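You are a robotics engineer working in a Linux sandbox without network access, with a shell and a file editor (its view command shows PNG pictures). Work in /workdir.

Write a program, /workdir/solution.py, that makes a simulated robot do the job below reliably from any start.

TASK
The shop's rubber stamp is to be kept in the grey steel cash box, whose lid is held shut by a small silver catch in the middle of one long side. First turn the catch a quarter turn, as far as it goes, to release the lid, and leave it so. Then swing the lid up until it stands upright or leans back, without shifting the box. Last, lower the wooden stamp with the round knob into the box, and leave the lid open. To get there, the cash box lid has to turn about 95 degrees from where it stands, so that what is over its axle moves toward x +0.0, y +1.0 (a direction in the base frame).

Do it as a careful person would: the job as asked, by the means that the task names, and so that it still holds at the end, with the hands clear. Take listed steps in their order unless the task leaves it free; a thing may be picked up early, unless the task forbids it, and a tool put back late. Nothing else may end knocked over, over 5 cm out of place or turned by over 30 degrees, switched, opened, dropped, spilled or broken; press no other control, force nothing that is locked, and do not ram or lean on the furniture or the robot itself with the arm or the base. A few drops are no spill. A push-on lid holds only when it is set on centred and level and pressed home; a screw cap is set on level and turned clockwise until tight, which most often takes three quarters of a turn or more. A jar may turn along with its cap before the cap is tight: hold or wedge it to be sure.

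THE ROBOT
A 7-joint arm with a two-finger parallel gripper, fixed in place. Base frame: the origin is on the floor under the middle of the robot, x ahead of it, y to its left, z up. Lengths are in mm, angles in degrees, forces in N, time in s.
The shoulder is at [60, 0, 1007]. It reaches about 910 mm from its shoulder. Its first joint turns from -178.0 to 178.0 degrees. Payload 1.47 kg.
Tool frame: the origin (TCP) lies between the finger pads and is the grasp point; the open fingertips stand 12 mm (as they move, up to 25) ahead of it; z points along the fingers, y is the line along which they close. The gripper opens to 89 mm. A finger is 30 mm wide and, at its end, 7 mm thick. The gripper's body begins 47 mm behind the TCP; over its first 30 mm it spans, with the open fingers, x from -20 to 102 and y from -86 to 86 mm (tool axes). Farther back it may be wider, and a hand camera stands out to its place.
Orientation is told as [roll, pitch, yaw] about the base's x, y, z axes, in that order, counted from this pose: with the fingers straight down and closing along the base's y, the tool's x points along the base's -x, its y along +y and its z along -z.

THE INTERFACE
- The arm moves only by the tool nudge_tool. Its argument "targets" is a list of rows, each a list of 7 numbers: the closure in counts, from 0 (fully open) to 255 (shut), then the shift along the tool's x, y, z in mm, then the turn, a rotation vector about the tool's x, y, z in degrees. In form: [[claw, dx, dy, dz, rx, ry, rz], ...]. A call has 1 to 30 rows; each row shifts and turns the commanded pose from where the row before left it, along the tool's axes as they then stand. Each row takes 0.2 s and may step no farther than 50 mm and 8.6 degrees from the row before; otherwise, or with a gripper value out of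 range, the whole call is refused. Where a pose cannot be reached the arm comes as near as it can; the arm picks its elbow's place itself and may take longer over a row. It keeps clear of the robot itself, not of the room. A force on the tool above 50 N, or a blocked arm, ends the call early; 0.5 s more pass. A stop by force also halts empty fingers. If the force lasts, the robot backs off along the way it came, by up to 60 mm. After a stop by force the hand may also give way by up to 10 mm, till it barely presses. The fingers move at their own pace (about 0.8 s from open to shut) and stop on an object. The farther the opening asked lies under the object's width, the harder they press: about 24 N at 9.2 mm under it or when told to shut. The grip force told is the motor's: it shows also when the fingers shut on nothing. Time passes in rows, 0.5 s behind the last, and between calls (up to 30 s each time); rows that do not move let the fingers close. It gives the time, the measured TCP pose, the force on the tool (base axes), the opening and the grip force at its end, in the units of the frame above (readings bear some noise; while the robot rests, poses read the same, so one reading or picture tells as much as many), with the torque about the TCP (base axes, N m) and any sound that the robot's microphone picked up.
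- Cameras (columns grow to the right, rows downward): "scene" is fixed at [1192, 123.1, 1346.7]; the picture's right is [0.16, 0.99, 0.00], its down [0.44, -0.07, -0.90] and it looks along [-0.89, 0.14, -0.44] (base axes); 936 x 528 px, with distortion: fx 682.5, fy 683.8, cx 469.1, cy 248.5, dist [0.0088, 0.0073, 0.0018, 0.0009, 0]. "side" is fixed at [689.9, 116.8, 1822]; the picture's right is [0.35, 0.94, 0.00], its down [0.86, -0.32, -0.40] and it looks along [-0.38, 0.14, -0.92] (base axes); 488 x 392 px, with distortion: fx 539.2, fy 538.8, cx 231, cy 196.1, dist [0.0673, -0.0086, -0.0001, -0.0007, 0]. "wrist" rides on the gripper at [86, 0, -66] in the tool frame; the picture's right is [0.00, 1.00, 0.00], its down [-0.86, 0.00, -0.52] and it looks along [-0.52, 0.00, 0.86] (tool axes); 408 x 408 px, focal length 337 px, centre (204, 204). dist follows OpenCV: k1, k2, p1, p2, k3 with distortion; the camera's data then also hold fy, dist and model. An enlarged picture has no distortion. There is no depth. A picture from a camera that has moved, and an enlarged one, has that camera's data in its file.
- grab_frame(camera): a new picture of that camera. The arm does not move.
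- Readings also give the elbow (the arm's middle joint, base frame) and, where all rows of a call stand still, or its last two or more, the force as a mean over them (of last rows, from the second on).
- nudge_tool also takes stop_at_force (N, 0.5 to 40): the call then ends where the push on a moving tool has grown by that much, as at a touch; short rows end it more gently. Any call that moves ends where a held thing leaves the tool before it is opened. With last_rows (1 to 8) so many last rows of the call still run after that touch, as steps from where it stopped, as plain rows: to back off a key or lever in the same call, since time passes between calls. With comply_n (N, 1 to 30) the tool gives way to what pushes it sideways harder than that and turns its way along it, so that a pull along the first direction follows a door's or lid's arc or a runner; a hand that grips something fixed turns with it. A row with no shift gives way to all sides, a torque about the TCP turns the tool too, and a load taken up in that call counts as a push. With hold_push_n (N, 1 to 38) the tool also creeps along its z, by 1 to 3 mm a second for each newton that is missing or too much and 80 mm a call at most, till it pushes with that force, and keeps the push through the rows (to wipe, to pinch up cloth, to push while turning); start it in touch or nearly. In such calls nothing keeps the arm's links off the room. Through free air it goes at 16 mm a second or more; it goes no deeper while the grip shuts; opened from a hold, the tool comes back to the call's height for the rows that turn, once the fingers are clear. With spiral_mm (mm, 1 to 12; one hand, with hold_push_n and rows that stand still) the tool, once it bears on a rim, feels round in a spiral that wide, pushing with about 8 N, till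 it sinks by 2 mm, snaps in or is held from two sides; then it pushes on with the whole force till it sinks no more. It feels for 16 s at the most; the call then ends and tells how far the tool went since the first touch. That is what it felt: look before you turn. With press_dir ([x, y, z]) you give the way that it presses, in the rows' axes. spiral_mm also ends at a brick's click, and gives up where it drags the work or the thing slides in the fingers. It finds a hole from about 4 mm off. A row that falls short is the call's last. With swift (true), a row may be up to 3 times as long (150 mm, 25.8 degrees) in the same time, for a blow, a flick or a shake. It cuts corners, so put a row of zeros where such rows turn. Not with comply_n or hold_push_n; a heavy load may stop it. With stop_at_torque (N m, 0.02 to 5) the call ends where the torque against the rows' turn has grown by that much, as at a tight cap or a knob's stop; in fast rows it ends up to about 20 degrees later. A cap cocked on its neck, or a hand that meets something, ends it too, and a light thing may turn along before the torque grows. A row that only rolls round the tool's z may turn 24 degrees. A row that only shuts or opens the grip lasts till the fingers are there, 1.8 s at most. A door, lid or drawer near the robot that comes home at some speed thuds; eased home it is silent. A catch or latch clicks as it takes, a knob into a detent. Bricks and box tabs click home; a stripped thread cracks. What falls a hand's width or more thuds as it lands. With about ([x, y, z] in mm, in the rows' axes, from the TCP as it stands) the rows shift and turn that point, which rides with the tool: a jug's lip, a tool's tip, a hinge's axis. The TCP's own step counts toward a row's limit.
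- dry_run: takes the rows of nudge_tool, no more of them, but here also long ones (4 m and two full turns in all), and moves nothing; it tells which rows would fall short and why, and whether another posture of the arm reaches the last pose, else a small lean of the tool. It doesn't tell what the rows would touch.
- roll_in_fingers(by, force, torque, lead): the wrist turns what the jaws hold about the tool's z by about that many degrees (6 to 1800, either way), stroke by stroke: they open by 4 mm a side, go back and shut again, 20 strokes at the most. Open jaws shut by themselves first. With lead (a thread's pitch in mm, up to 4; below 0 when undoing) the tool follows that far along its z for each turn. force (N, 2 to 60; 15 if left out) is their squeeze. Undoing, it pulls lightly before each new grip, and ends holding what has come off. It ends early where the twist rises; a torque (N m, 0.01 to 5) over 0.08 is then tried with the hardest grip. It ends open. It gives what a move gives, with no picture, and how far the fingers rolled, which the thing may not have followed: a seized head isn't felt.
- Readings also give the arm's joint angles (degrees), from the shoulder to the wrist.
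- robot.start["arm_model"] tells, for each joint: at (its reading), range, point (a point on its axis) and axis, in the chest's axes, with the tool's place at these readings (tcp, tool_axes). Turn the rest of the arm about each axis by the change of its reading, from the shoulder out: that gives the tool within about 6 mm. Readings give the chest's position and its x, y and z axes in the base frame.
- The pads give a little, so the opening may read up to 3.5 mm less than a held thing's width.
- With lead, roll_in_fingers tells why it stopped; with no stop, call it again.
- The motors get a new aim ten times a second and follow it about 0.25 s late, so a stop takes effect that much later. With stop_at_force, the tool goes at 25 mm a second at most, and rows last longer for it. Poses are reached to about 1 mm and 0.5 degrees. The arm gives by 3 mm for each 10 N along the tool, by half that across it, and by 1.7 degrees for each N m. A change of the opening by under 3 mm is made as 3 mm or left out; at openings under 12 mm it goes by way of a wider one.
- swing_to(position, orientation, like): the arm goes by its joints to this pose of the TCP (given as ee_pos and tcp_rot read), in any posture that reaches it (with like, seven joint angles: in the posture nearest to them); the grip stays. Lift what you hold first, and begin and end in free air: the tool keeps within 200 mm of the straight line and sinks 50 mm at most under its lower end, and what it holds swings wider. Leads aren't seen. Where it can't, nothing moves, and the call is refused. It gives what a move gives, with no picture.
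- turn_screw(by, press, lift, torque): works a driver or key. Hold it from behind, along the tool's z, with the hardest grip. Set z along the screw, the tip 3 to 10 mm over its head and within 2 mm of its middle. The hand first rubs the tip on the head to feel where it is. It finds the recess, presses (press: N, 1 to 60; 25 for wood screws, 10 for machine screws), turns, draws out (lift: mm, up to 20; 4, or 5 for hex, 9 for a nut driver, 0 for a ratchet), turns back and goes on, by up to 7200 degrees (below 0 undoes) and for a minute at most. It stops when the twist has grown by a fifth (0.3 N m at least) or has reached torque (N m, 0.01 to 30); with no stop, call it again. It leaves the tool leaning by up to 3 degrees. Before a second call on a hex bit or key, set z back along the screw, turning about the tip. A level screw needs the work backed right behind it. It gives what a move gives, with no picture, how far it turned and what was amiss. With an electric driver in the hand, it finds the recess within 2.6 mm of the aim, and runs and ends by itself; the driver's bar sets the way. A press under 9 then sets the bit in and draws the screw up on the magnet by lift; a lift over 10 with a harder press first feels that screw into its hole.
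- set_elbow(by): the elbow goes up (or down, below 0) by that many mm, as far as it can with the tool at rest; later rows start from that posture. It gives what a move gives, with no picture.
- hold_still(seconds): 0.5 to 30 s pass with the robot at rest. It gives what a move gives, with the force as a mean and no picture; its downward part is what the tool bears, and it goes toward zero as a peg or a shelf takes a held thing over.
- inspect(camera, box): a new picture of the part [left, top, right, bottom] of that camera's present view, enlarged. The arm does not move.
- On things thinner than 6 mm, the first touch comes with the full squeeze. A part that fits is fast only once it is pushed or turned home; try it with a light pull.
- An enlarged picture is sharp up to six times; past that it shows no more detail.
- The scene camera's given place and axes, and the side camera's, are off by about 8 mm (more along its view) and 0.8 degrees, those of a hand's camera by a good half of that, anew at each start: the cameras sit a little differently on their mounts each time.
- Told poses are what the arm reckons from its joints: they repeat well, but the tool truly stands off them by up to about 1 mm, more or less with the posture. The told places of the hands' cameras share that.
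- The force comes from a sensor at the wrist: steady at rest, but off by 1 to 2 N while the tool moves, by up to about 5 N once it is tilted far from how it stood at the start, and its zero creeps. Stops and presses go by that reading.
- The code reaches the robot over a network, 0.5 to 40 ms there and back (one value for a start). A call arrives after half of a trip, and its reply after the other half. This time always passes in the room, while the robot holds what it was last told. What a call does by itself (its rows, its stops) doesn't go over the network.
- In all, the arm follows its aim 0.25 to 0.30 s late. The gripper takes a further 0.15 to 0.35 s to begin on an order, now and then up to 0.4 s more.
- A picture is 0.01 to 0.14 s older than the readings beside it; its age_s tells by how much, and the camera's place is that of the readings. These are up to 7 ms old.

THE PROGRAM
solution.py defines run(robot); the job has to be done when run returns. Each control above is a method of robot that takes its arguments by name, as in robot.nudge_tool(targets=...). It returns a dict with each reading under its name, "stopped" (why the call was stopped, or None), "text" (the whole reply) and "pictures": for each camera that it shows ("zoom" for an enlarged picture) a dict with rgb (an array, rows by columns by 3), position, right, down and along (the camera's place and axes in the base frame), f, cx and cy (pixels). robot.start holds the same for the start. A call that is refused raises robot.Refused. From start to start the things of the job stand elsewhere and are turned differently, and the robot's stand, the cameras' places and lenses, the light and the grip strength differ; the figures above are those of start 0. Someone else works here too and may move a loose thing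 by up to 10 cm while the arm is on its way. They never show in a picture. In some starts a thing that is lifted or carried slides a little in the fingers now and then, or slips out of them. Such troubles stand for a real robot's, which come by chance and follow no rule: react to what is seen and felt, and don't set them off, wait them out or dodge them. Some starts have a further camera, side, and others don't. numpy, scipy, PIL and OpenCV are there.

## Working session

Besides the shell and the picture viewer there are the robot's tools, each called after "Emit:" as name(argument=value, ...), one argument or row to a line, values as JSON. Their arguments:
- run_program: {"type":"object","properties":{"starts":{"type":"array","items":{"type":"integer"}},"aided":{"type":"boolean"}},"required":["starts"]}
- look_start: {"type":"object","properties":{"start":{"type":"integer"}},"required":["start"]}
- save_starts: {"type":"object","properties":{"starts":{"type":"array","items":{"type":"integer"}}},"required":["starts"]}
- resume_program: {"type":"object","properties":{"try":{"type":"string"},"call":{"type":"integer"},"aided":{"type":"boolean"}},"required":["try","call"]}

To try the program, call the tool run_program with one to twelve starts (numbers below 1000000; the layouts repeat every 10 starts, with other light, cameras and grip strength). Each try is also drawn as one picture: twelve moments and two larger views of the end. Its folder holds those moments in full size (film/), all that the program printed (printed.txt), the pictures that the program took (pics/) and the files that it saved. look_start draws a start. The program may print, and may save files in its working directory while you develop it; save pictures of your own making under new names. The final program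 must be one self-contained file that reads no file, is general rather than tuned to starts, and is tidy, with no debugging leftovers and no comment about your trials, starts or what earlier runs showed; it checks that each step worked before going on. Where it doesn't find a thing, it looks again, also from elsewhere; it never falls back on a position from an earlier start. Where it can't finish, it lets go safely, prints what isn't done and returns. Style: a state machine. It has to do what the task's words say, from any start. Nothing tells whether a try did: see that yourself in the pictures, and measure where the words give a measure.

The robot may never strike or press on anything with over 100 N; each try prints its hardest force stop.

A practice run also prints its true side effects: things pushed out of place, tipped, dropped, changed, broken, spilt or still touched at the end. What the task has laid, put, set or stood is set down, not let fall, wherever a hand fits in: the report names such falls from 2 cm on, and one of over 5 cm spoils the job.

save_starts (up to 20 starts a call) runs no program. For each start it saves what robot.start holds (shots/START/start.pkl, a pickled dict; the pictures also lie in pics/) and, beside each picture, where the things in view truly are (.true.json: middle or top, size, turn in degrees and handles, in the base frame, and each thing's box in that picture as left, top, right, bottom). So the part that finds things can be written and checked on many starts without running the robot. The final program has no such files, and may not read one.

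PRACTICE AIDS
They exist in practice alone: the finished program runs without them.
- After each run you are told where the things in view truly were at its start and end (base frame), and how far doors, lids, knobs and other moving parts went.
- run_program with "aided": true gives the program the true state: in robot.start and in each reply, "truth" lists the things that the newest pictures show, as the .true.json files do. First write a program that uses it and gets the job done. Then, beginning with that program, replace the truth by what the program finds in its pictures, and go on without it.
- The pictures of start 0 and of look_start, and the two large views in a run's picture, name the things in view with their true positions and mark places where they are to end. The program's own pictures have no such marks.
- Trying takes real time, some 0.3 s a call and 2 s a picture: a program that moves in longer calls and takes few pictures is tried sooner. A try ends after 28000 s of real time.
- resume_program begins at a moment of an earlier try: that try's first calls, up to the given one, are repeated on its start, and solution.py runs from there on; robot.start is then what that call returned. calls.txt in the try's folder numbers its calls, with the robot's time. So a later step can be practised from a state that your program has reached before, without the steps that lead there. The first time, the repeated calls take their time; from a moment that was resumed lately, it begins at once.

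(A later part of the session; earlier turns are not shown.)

View /workdir/dev/g.png

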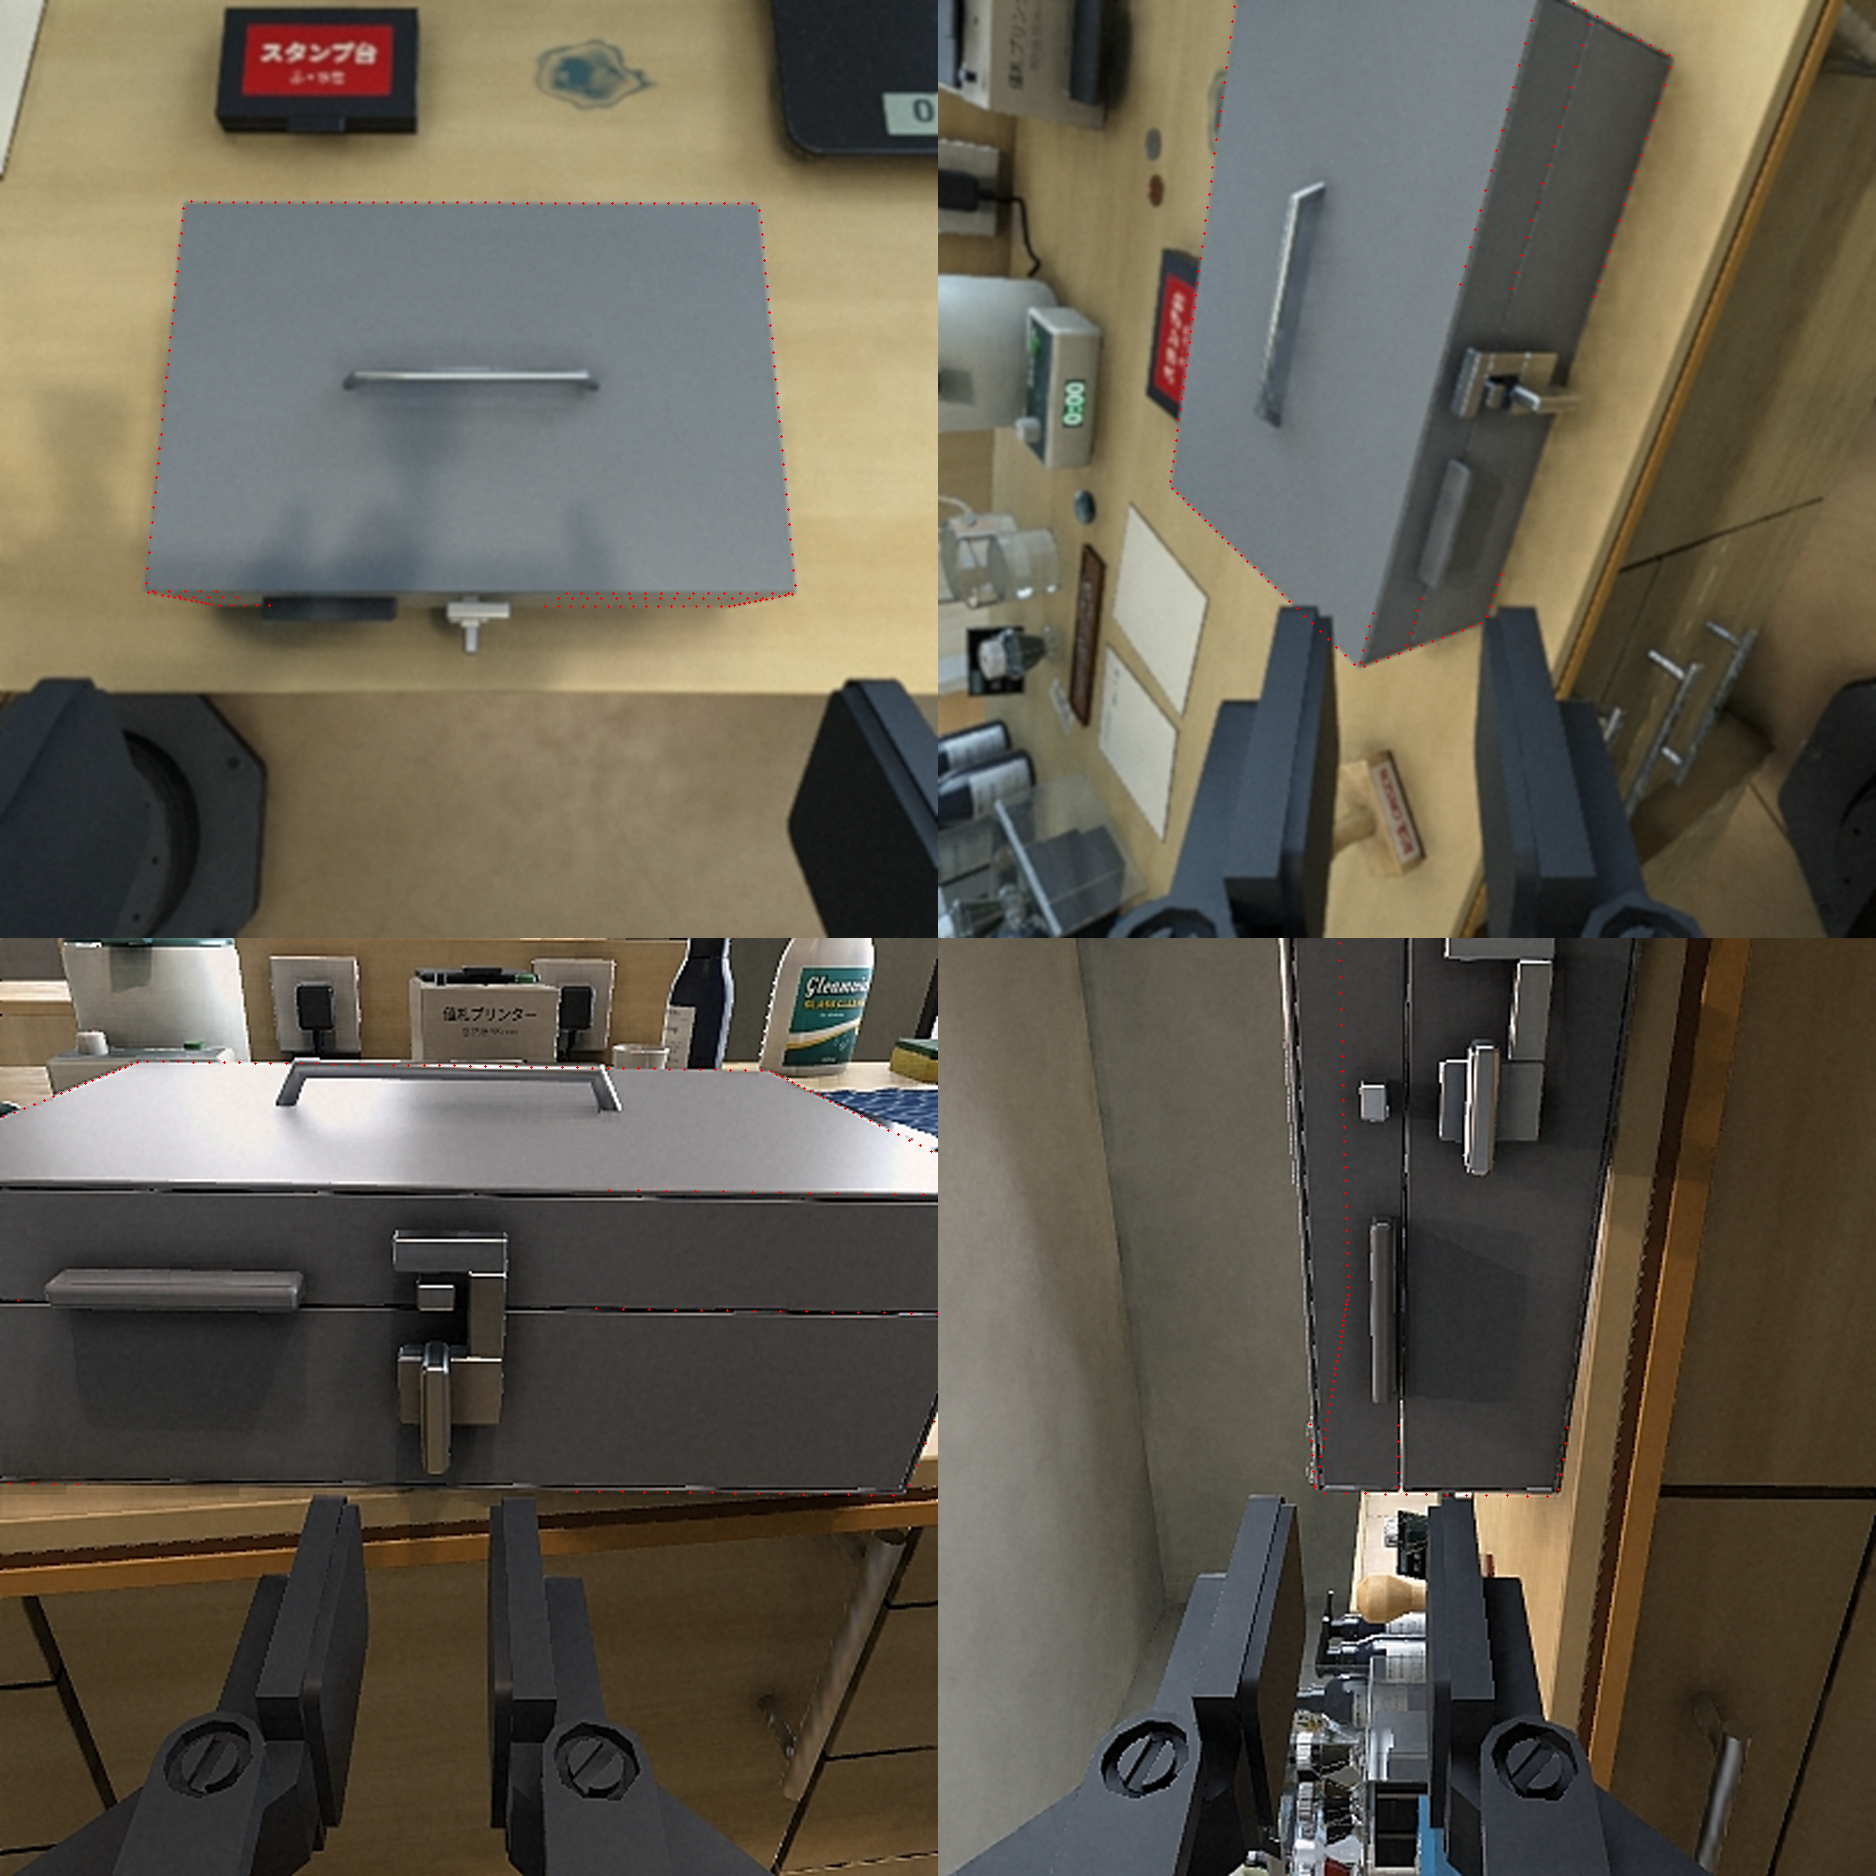

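```bash
cd /workdir && ls && ls dev runs && cat dev/base.py && cat runs/009_start20/solution.py
```

```text
dev
pics
runs
shots
solution.py
start0
dev:
base.py
fit20.pkl
fit21.pkl
fit22.pkl
fit23.pkl
fit24.pkl
fit25.pkl
fit26.pkl
fit27.pkl
fit28.pkl
fit29.pkl
g.png
g2.png
grid.py
kin.py
m_a.png
m_b.png
m_c.png
m_s.png
mont.py
tr.py
v0.py

runs:
002_start15
003_start0
003_start7
004_start0
004_start2
004_start7
005_start0
005_start7
006_start0
007_start0
008_start5
008_start7
009_start20
009_start21
009_start22
009_start23
009_start24
009_start25
009_start26
009_start27
009_start28
009_start29
import numpy as np, pickle
from scipy.spatial.transform import Rotation as Rot
R0=np.diag([-1.,1,-1])
def rot(ax,d): return Rot.from_rotvec(np.radians(d)*np.array(ax,float)).as_matrix()
X,Y,Z=np.eye(3)
FRONT=np.array([Z,X,Y]).T
def tilted(a): return rot(X,-a)@FRONT
class Arm:
    def __init__(s,robot):
        s.r=robot; s.claw=0; s.log=[]; s.note(robot.start); s.sync()
    def note(s,o):
        s.o=o; s.p=np.array(o['ee_pos']); s.R=Rot.from_euler('xyz',o['tcp_rot'],degrees=True).as_matrix()@R0
        print('  t',o['time_s'],o['ee_pos'],o['tcp_rot'],'F',o['wrist_force'],'T',o['torque'],'w',o['grip_width'],o['finger_force'],'q',o['joint angles'],'el',o['elbow'],o['stopped'],{k:v for k,v in o.items() if k not in s.r.start and 'allow' not in k})
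        return o
    def sync(s): s.cp,s.cR=s.p.copy(),s.R.copy()
    def swing(s,p,R,like=None):
        kw={} if like is None else {'like':like}
        s.note(s.r.swing_to(position=list(map(float,p)),orientation=Rot.from_matrix(R@R0).as_euler('xyz',degrees=True).tolist(),**kw)); s.sync()
    def path(s,poses,step=30,turn=8,claw=None,tail=0,**kw):
        if claw is not None: s.claw=claw
        rows=[];p0,Ra=s.cp,s.cR
        for p,R in poses:
            rv=Rot.from_matrix(Ra.T@R).as_rotvec()
            n=max(1,int(np.ceil(max(np.linalg.norm(p-p0)/step,np.degrees(np.linalg.norm(rv))/turn))))
            for i in range(n):
                rows.append([s.claw,*(Ra.T@(p-p0)/n),*np.degrees(rv/n)]); Ra=Ra@Rot.from_rotvec(rv/n).as_matrix()
            p0=p
        rows+=[[s.claw,0,0,0,0,0,0]]*tail
        for i in range(0,len(rows),30):
            o=s.note(s.r.nudge_tool(targets=[[float(v) for v in r] for r in rows[i:i+30]],**kw))
            if o['stopped'] or 'out of reach' in o['text']: s.sync(); return o
        s.cp,s.cR=p0,Ra
        print('   err',(s.p-s.cp).round(2),np.degrees(Rot.from_matrix(s.R@s.cR.T).as_rotvec()).round(2))
        return o
    def go(s,p,R,**kw): return s.path([(np.array(p,float),R)],**kw)
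    def pic(s,cam='wrist',box=None):
        o=s.r.grab_frame(camera=cam) if box is None else s.r.inspect(camera=cam,box=box)
        p=list(o['pictures'].values())[0]
        s.log.append(dict(pic=p,cam=cam,p=s.p,R=s.R,w=s.o['grip_width'],truth=o.get('truth')))
        pickle.dump(s.log,open('log.pkl','wb'))
        return o
    def zoom(s,cam,P,r):
        p=s.r.start['pictures'][cam]; d=np.array(P)-p['position']
        u,v=p['cx']+p['f']*(d@p['right'])/(d@p['along']),p['cy']+p['f']*(d@p['down'])/(d@p['along'])
        h,w=p['rgb'].shape[:2]
        o=s.pic(cam,[int(max(0,u-r)),int(max(0,v-r)),int(min(w,u+r)),int(min(h,v+r))])
        print([(t['name'],t.get('now'),t.get('pivot',t.get('centre'))) for t in o.get('truth',[])])
def boxframe(truth):
    T={t['name']:t for t in truth}
    c,l=np.array(T['cash box catch']['pivot']),np.array(T['cash box lid']['pivot'])
    d=l-c; yaw=np.degrees(np.arctan2(-d[0],d[1])); B=rot(Z,yaw)
    return c-B@[0,-90,36],B,T
import numpy as np, pickle
from scipy.spatial.transform import Rotation as Rot
R0=np.diag([-1.,1,-1])
def rot(ax,d): return Rot.from_rotvec(np.radians(d)*np.array(ax,float)).as_matrix()
X,Y,Z=np.eye(3)
FRONT=np.array([Z,X,Y]).T
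def tilted(a): return rot(X,-a)@FRONT
class Arm:
    def __init__(s,robot):
        s.r=robot; s.claw=0; s.log=[]; s.note(robot.start); s.sync()
    def note(s,o):
        s.o=o; s.p=np.array(o['ee_pos']); s.R=Rot.from_euler('xyz',o['tcp_rot'],degrees=True).as_matrix()@R0
        print('  t',o['time_s'],o['ee_pos'],o['tcp_rot'],'F',o['wrist_force'],'T',o['torque'],'w',o['grip_width'],o['finger_force'],'q',o['joint angles'],'el',o['elbow'],o['stopped'],{k:v for k,v in o.items() if k not in s.r.start and 'allow' not in k})
        return o
    def sync(s): s.cp,s.cR=s.p.copy(),s.R.copy()
    def swing(s,p,R,like=None):
        kw={} if like is None else {'like':like}
        s.note(s.r.swing_to(position=list(map(float,p)),orientation=Rot.from_matrix(R@R0).as_euler('xyz',degrees=True).tolist(),**kw)); s.sync()
    def path(s,poses,step=30,turn=8,claw=None,tail=0,**kw):
        if claw is not None: s.claw=claw
        rows=[];p0,Ra=s.cp,s.cR
        for p,R in poses:
            rv=Rot.from_matrix(Ra.T@R).as_rotvec()
            n=max(1,int(np.ceil(max(np.linalg.norm(p-p0)/step,np.degrees(np.linalg.norm(rv))/turn))))
            for i in range(n):
                rows.append([s.claw,*(Ra.T@(p-p0)/n),*np.degrees(rv/n)]); Ra=Ra@Rot.from_rotvec(rv/n).as_matrix()
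            p0=p
        rows+=[[s.claw,0,0,0,0,0,0]]*tail
        for i in range(0,len(rows),30):
            o=s.note(s.r.nudge_tool(targets=[[float(v) for v in r] for r in rows[i:i+30]],**kw))
            if o['stopped'] or 'out of reach' in o['text']: s.sync(); return o
        s.cp,s.cR=p0,Ra
        print('   err',(s.p-s.cp).round(2),np.degrees(Rot.from_matrix(s.R@s.cR.T).as_rotvec()).round(2))
        return o
    def go(s,p,R,**kw): return s.path([(np.array(p,float),R)],**kw)
    def pic(s,cam='wrist',box=None):
        o=s.r.grab_frame(camera=cam) if box is None else s.r.inspect(camera=cam,box=box)
        p=list(o['pictures'].values())[0]
        s.log.append(dict(pic=p,cam=cam,p=s.p,R=s.R,w=s.o['grip_width'],truth=o.get('truth')))
        pickle.dump(s.log,open('log.pkl','wb'))
        return o
    def zoom(s,cam,P,r):
        p=s.r.start['pictures'][cam]; d=np.array(P)-p['position']
        u,v=p['cx']+p['f']*(d@p['right'])/(d@p['along']),p['cy']+p['f']*(d@p['down'])/(d@p['along'])
        h,w=p['rgb'].shape[:2]
        o=s.pic(cam,[int(max(0,u-r)),int(max(0,v-r)),int(min(w,u+r)),int(min(h,v+r))])
        print([(t['name'],t.get('now'),t.get('pivot',t.get('centre'))) for t in o.get('truth',[])])
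def boxframe(truth):
    T={t['name']:t for t in truth}
    c,l=np.array(T['cash box catch']['pivot']),np.array(T['cash box lid']['pivot'])
    d=l-c; yaw=np.degrees(np.arctan2(-d[0],d[1])); B=rot(Z,yaw)
    return c-B@[0,-90,36],B,T
def claw(w): return int(round(np.interp(w,[0,7.2,11.2,21,29.5,36.5,54.2,88.9],[255,235,225,195,170,150,100,0])))
def aim(R,P,dist,up=10):
    a=np.radians(31.2-up)
    return P-R@(np.array([86,0,-66])+dist*np.array([-np.sin(a),0,np.cos(a)])),R
def run(robot):
    import sys
    out=sys.stdout; sys.stdout=open('trace.txt','w')
    a=Arm(robot); O,B,T=boxframe(robot.start['truth'])
    W=lambda *v:O+B@np.array(v,float)
    def tr(): print('    TRUTH',[(t['name'][9:],t.get('now',t.get('tilt')),t.get('pivot',t.get('centre'))) for t in a.o.get('truth',[]) if 'cash' in t['name'] or 'stamp' in t['name']])
    a.swing(W(0,-130,280),B@tilted(45),like=[20,0,-5,90,45,65,-105]); o=a.pic()
    O,B,T=boxframe(o['truth'])
    a.go(*aim(B@rot(Z,-10)@rot(X,-40)@rot(Y,70)@FRONT,W(0,-40,55),330),claw=claw(21)); o=a.pic()
    O,B,T=boxframe(o['truth'])
    a.go(W(0,-260,90),B@tilted(8)); o=a.pic()
    O,B,T=boxframe(o['truth'])
    a.go(W(0,-175,36),B@tilted(0)); o=a.pic()
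    O,B,T=boxframe(o['truth'])
    a.go(W(0,-140,36),B@tilted(0))
    a.go(W(0,-120.5,36),B@tilted(0),step=4,stop_at_force=6)
    a.go(a.cp,a.cR,claw=255,tail=2); tr()
    a.go(a.cp,B@rot(Y,84)@FRONT,turn=6,tail=2); tr()
    a.go(a.cp,B@rot(Y,92)@FRONT,turn=2,tail=2); tr()
    S=B@rot(Y,90)@FRONT
    a.go(a.cp,S);a.go(a.cp,S,claw=claw(21))
    a.go(W(0,-150,36),S); tr()
    a.go(W(-57,-215,59),S); a.pic()
    a.go(W(-57,-135,59),S)
    a.go(W(-57,-112.5,59),S,step=4,stop_at_force=6)
    a.go(a.cp,a.cR,claw=claw(11.5),tail=2); tr()
    H=np.array([0,86,53.])
    def pose(t,tau,w=11.5):
        R=rot(X,-tau)@rot(Y,90)@FRONT
        L=H+rot(X,-t)@(np.array([-57,-88.5,56])-H)
        n=rot(X,-tau)@Z
        return W(*(L+n*w/2-R[:,2]*24.7)),B@R
    def pose2(t,tau,w=24):
        R=rot(X,-tau)@rot(Y,90)@FRONT
        L=H+rot(X,-t)@(np.array([-57,-97,62])-H)
        n=rot(X,-tau)@Z
        return W(*(L-n*w/2+R[:,2]*(8.5/np.cos(np.radians(t-tau))-24.7))),B@R
    t0=-2
    for t in (10,60,82):
        a.path([pose(u,u*72/82) for u in np.arange(t0+2,t+.1,2)],tail=2);tr();t0=t
    a.go(a.cp,a.cR,claw=claw(24));tr()
    a.path([pose2(u,np.interp(u,[84,105],[72,60])) for u in np.arange(85,95.1,2)],tail=2);tr()
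    a.path([pose2(u,np.interp(u,[84,105],[72,60])) for u in np.arange(96.5,104.1,1.5)],tail=2);tr()
    a.path([pose2(u,np.interp(u,[84,105],[72,60])) for u in (105,106)],tail=2);tr()
    a.go(a.cp-35*a.cR[:,2],a.cR,step=6,claw=claw(34));tr()
    a.go(W(0,-90,270),B@tilted(45),claw=0); o=a.pic();tr()
    O,B,T=boxframe(o['truth'])
    a.go(*aim(B@rot(Z,35)@tilted(12),W(-260,20,30),420,5)); a.pic()
    a.go(*aim(B@rot(Z,10)@tilted(35),W(-270,20,30),450,3)); o=a.pic();tr()
    s=np.array([t for t in o['truth'] if 'souv' in t['name']][0]['centre'])
    a.go(s+[0,0,85],B@tilted(90),claw=claw(70)); o=a.pic();tr()
    s=np.array([t for t in a.o['truth'] if 'souv' in t['name']][0]['centre'])
    a.go(s+[0,0,85],B@tilted(90))
    a.go(s+[0,0,34],B@tilted(90),claw=claw(55),step=5,stop_at_force=6); a.pic();tr()
    a.go(a.cp,a.cR,claw=255,tail=2); tr()
    a.go(a.cp+[0,0,70],a.cR,step=10,tail=2); tr();a.pic()
    D=B@rot(X,-90)@rot(Y,90)@FRONT
    a.go(W(-30,-10,143),D,step=15); tr();a.pic()
    a.go(W(-30,-10,90),D,step=10,tail=2); tr()
    a.go(W(-30,-10,70),D,step=1,stop_at_force=3); tr()
    a.go(a.cp,a.cR,claw=claw(55),tail=2); tr()
    a.go(W(-30,-10,135),D,step=10,claw=claw(70)); tr();a.pic()
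    a.go(W(0,-90,270),B@tilted(45),claw=0); a.pic();tr()
    sys.stdout.close(); sys.stdout=out
```

```bash
cd /workdir && cat dev/v0.py && cat dev/grid.py && cat dev/kin.py
```

```text
import numpy as np,cv2,pickle
from scipy.spatial.transform import Rotation as Rot
from scipy.optimize import least_squares
def rot(ax,d): return Rot.from_rotvec(np.radians(d)*np.array(ax,float)).as_matrix()
X,Y,Z=np.eye(3)
def cam(p,h):
    A=np.array([p['right'],p['down'],p['along']])
    return p['position']+h[:3]@A, Rot.from_rotvec(np.radians(h[3:])).as_matrix()@A
def proj(p,h,P):
    c,A=cam(p,h); d=(P-c)@A.T
    return d[...,:2]/d[...,2:]*p['f']+[p['cx']-.5,p['cy']-.5]
def samp(im,uv): return cv2.remap(im,uv[...,0].astype(np.float32),uv[...,1].astype(np.float32),cv2.INTER_CUBIC,borderMode=cv2.BORDER_REPLICATE)
E=[]
for sx in(-1,1):
    E+=[((sx,-1,1),(sx,1,1),0),((-1,sx,1),(1,sx,1),0),((sx,-1,0),(sx,-1,1),0)]
E+=[((-1,-1,0),(1,-1,0),0),((-1,-1,0),(1,-1,0),1)]
U=[];Tn=[];K=[];ID=[]
for i,(a,b,k) in enumerate(E):
    a,b=np.array(a,float),np.array(b,float);n=int(np.linalg.norm((b-a)*[125,85,75])/6)
    for t in (np.arange(n)+.5)/n:
        u=a+(b-a)*t
        if u[1]==-1 and -.75<u[0]<.25: continue
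        U.append(u);Tn.append((b-a)/np.linalg.norm(b-a));K.append(k);ID.append(i)
U,Tn,K,ID=map(np.array,(U,Tn,K,ID))
def pts(b,d): return (U*d[:3]+np.outer(K,[0,0,d[3]]))@rot(Z,b[3]).T+b[:3]
def measure(p,h,b,d,rng):
    im=cv2.GaussianBlur(np.log(p['rgb'].astype(np.float32)+20),(0,0),1.0)
    P=pts(b,d);uv=proj(p,h,P);t=proj(p,h,P+Tn@rot(Z,b[3]).T)-uv;t/=np.linalg.norm(t,axis=1)[:,None];n=t[:,::-1]*[1,-1]
    s=np.arange(-rng-2,rng+2.01,.25)
    pr=np.mean([samp(im,(uv+k*t)[:,None]+s[None,:,None]*n[:,None]) for k in(-3,-1.5,0,1.5,3)],0)
    df=pr[:,12:-4]-pr[:,4:-12]
    g=np.hypot(df.mean(2),2*(df[...,0]-df[...,2]))
    r=(pr[:,16:]+pr[:,:-16]-2*pr[:,8:-8]).mean(2)
    g=np.where(K[:,None]==1,r,g);s=s[8:-8]
    j=g.argmax(1);ok=(j>0)&(j<len(s)-1)&(g.max(1)>.05)&(uv>5).all(1)&(uv[:,0]<402)&(uv[:,1]<245)
    return uv+s[j][:,None]*n,n,ok
def truthbox(t):
    T={x['name']:x for x in t};c,l=np.array(T['cash box catch']['pivot']),np.array(T['cash box lid']['pivot'])
    d=l-c; yaw=np.degrees(np.arctan2(-d[0],d[1])); return np.r_[c-rot(Z,yaw)@[0,-90,36],yaw]
if __name__=='__main__':
  np.set_printoptions(precision=2,suppress=True,linewidth=200)
  for s in range(20,30):
    L=pickle.load(open(f'/workdir/runs/009_start{s}/log.pkl','rb'));V=[L[i]['pic'] for i in range(4)]
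    b0=truthbox(L[0]['truth']);x=np.r_[b0,np.zeros(6),125,84,81,53.]
    for rng in (14,9,5,3,2,2):
        M=[measure(p,x[4:10],x[:4],x[10:],rng) for p in V]
        def f(x,sep=False):
            r=[((proj(p,x[4:10],pts(x[:4],x[10:]))-m)*n).sum(1)[ok] for p,(m,n,ok) in zip(V,M)]
            return r if sep else np.concatenate(r+[x[4:7]/3*.3,x[7:10]/.3*.3])
        x=least_squares(f,x,loss='soft_l1',f_scale=.3).x
    print(s,x[:4]-b0,x[4:10],x[10:],np.median(abs(f(x))).round(2))
    if s<22:
      for r,(m,n,ok) in zip(f(x,1),M): print('   ',{int(i):round(float(np.median(r[ID[ok]==i])),2) for i in set(ID[ok])})
    pickle.dump(x,open(f'/workdir/dev/fit{s}.pkl','wb'))
import cv2,numpy as np,sys
out,cols=sys.argv[1],int(sys.argv[2]); fs=sys.argv[3:]
ims=[cv2.imread(f) for f in fs]
h=max(i.shape[0] for i in ims);w=max(i.shape[1] for i in ims)
rows=-(-len(ims)//cols)
G=np.zeros((rows*h,cols*w,3),np.uint8)
for k,i in enumerate(ims):
    s=min(h/i.shape[0],w/i.shape[1]); i=cv2.resize(i,None,fx=s,fy=s,interpolation=cv2.INTER_CUBIC)[:h,:w].copy()
    cv2.putText(i,fs[k].replace('runs/','').replace('pics/','')[-34:],(3,12),0,.42,(0,255,255),1)
    G[k//cols*h:k//cols*h+i.shape[0],k%cols*w:k%cols*w+i.shape[1]]=i
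s=min(1,1900/G.shape[1],1900/G.shape[0])
cv2.imwrite(out,cv2.resize(G,None,fx=s,fy=s,interpolation=cv2.INTER_AREA))
import pickle,numpy as np
from scipy.spatial.transform import Rotation as Rot
from scipy.optimize import least_squares
M=pickle.load(open('/workdir/shots/0/start.pkl','rb'))['arm_model']
P=np.array(M['point']);A=np.array(M['axis']);at=np.array(M['at']);lim=np.array(M['range'])
def fk(q):
    R=np.eye(3);t=np.array([0,0,1007.]);pts=[]
    for i in range(7):
        pts.append(R@P[i]+t)
        r=Rot.from_rotvec(A[i]*np.radians(q[i]-at[i])).as_matrix()
        t=t+R@(P[i]-r@P[i]);R=R@r
    return R@np.array(M['tcp'])+t,R@np.array(M['tool_axes']).T,np.array(pts)
def ik(p,R,q0,w=0.02):
    def f(q):
        a,b,_=fk(q)
        return np.r_[a-p,300*Rot.from_matrix(b@R.T).as_rotvec(),w*(q-q0)]
    r=least_squares(f,np.clip(q0,lim[:,0]+1,lim[:,1]-1),bounds=(lim[:,0],lim[:,1]))
    return r.x,np.linalg.norm(r.fun[:6])
def rot(ax,d): return Rot.from_rotvec(np.radians(d)*np.array(ax,float)).as_matrix()
if __name__=='__main__':
    np.set_printoptions(precision=0,suppress=True,linewidth=200)
    print(fk(np.zeros(7)))
    Rc=np.array([[0,0,1],[1,0,0],[0,1,0.]]).T
    rng=np.random.default_rng(0)
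    for k in range(30):
        q,e=ik(np.array([560,285,836]),Rc,rng.uniform(lim[:,0],lim[:,1]))
        if e<1:
            _,_,pts=fk(q);print(q,pts[3],pts[4])
```

```bash
cd /workdir && ls runs/009_start22/pics shots/3 shots/3/pics && python3 dev/grid.py dev/g.png 5 runs/009_start22/pics/*wrist.png; python3 dev/grid.py dev/g2.png 2 shots/{0,1,2,3,4,5}/pics/*scene.png
```

```text
runs/009_start22/pics:
000_scene.json
000_scene.png
000_side.json
000_side.png
000_wrist.json
000_wrist.png
002_wrist.json
002_wrist.png
005_wrist.json
005_wrist.png
007_wrist.json
007_wrist.png
009_wrist.json
009_wrist.png
022_wrist.json
022_wrist.png
039_wrist.json
039_wrist.png
042_wrist.json
042_wrist.png
044_wrist.json
044_wrist.png
047_wrist.json
047_wrist.png
050_wrist.json
050_wrist.png
054_wrist.json
054_wrist.png
057_wrist.json
057_wrist.png
063_wrist.json
063_wrist.png
066_wrist.json
066_wrist.png

shots/3:
pics
start.pkl

shots/3/pics:
000_scene.json
000_scene.png
000_scene.true.json
000_side.json
000_side.png
000_side.true.json
000_wrist.json
000_wrist.png
000_wrist.true.json
```

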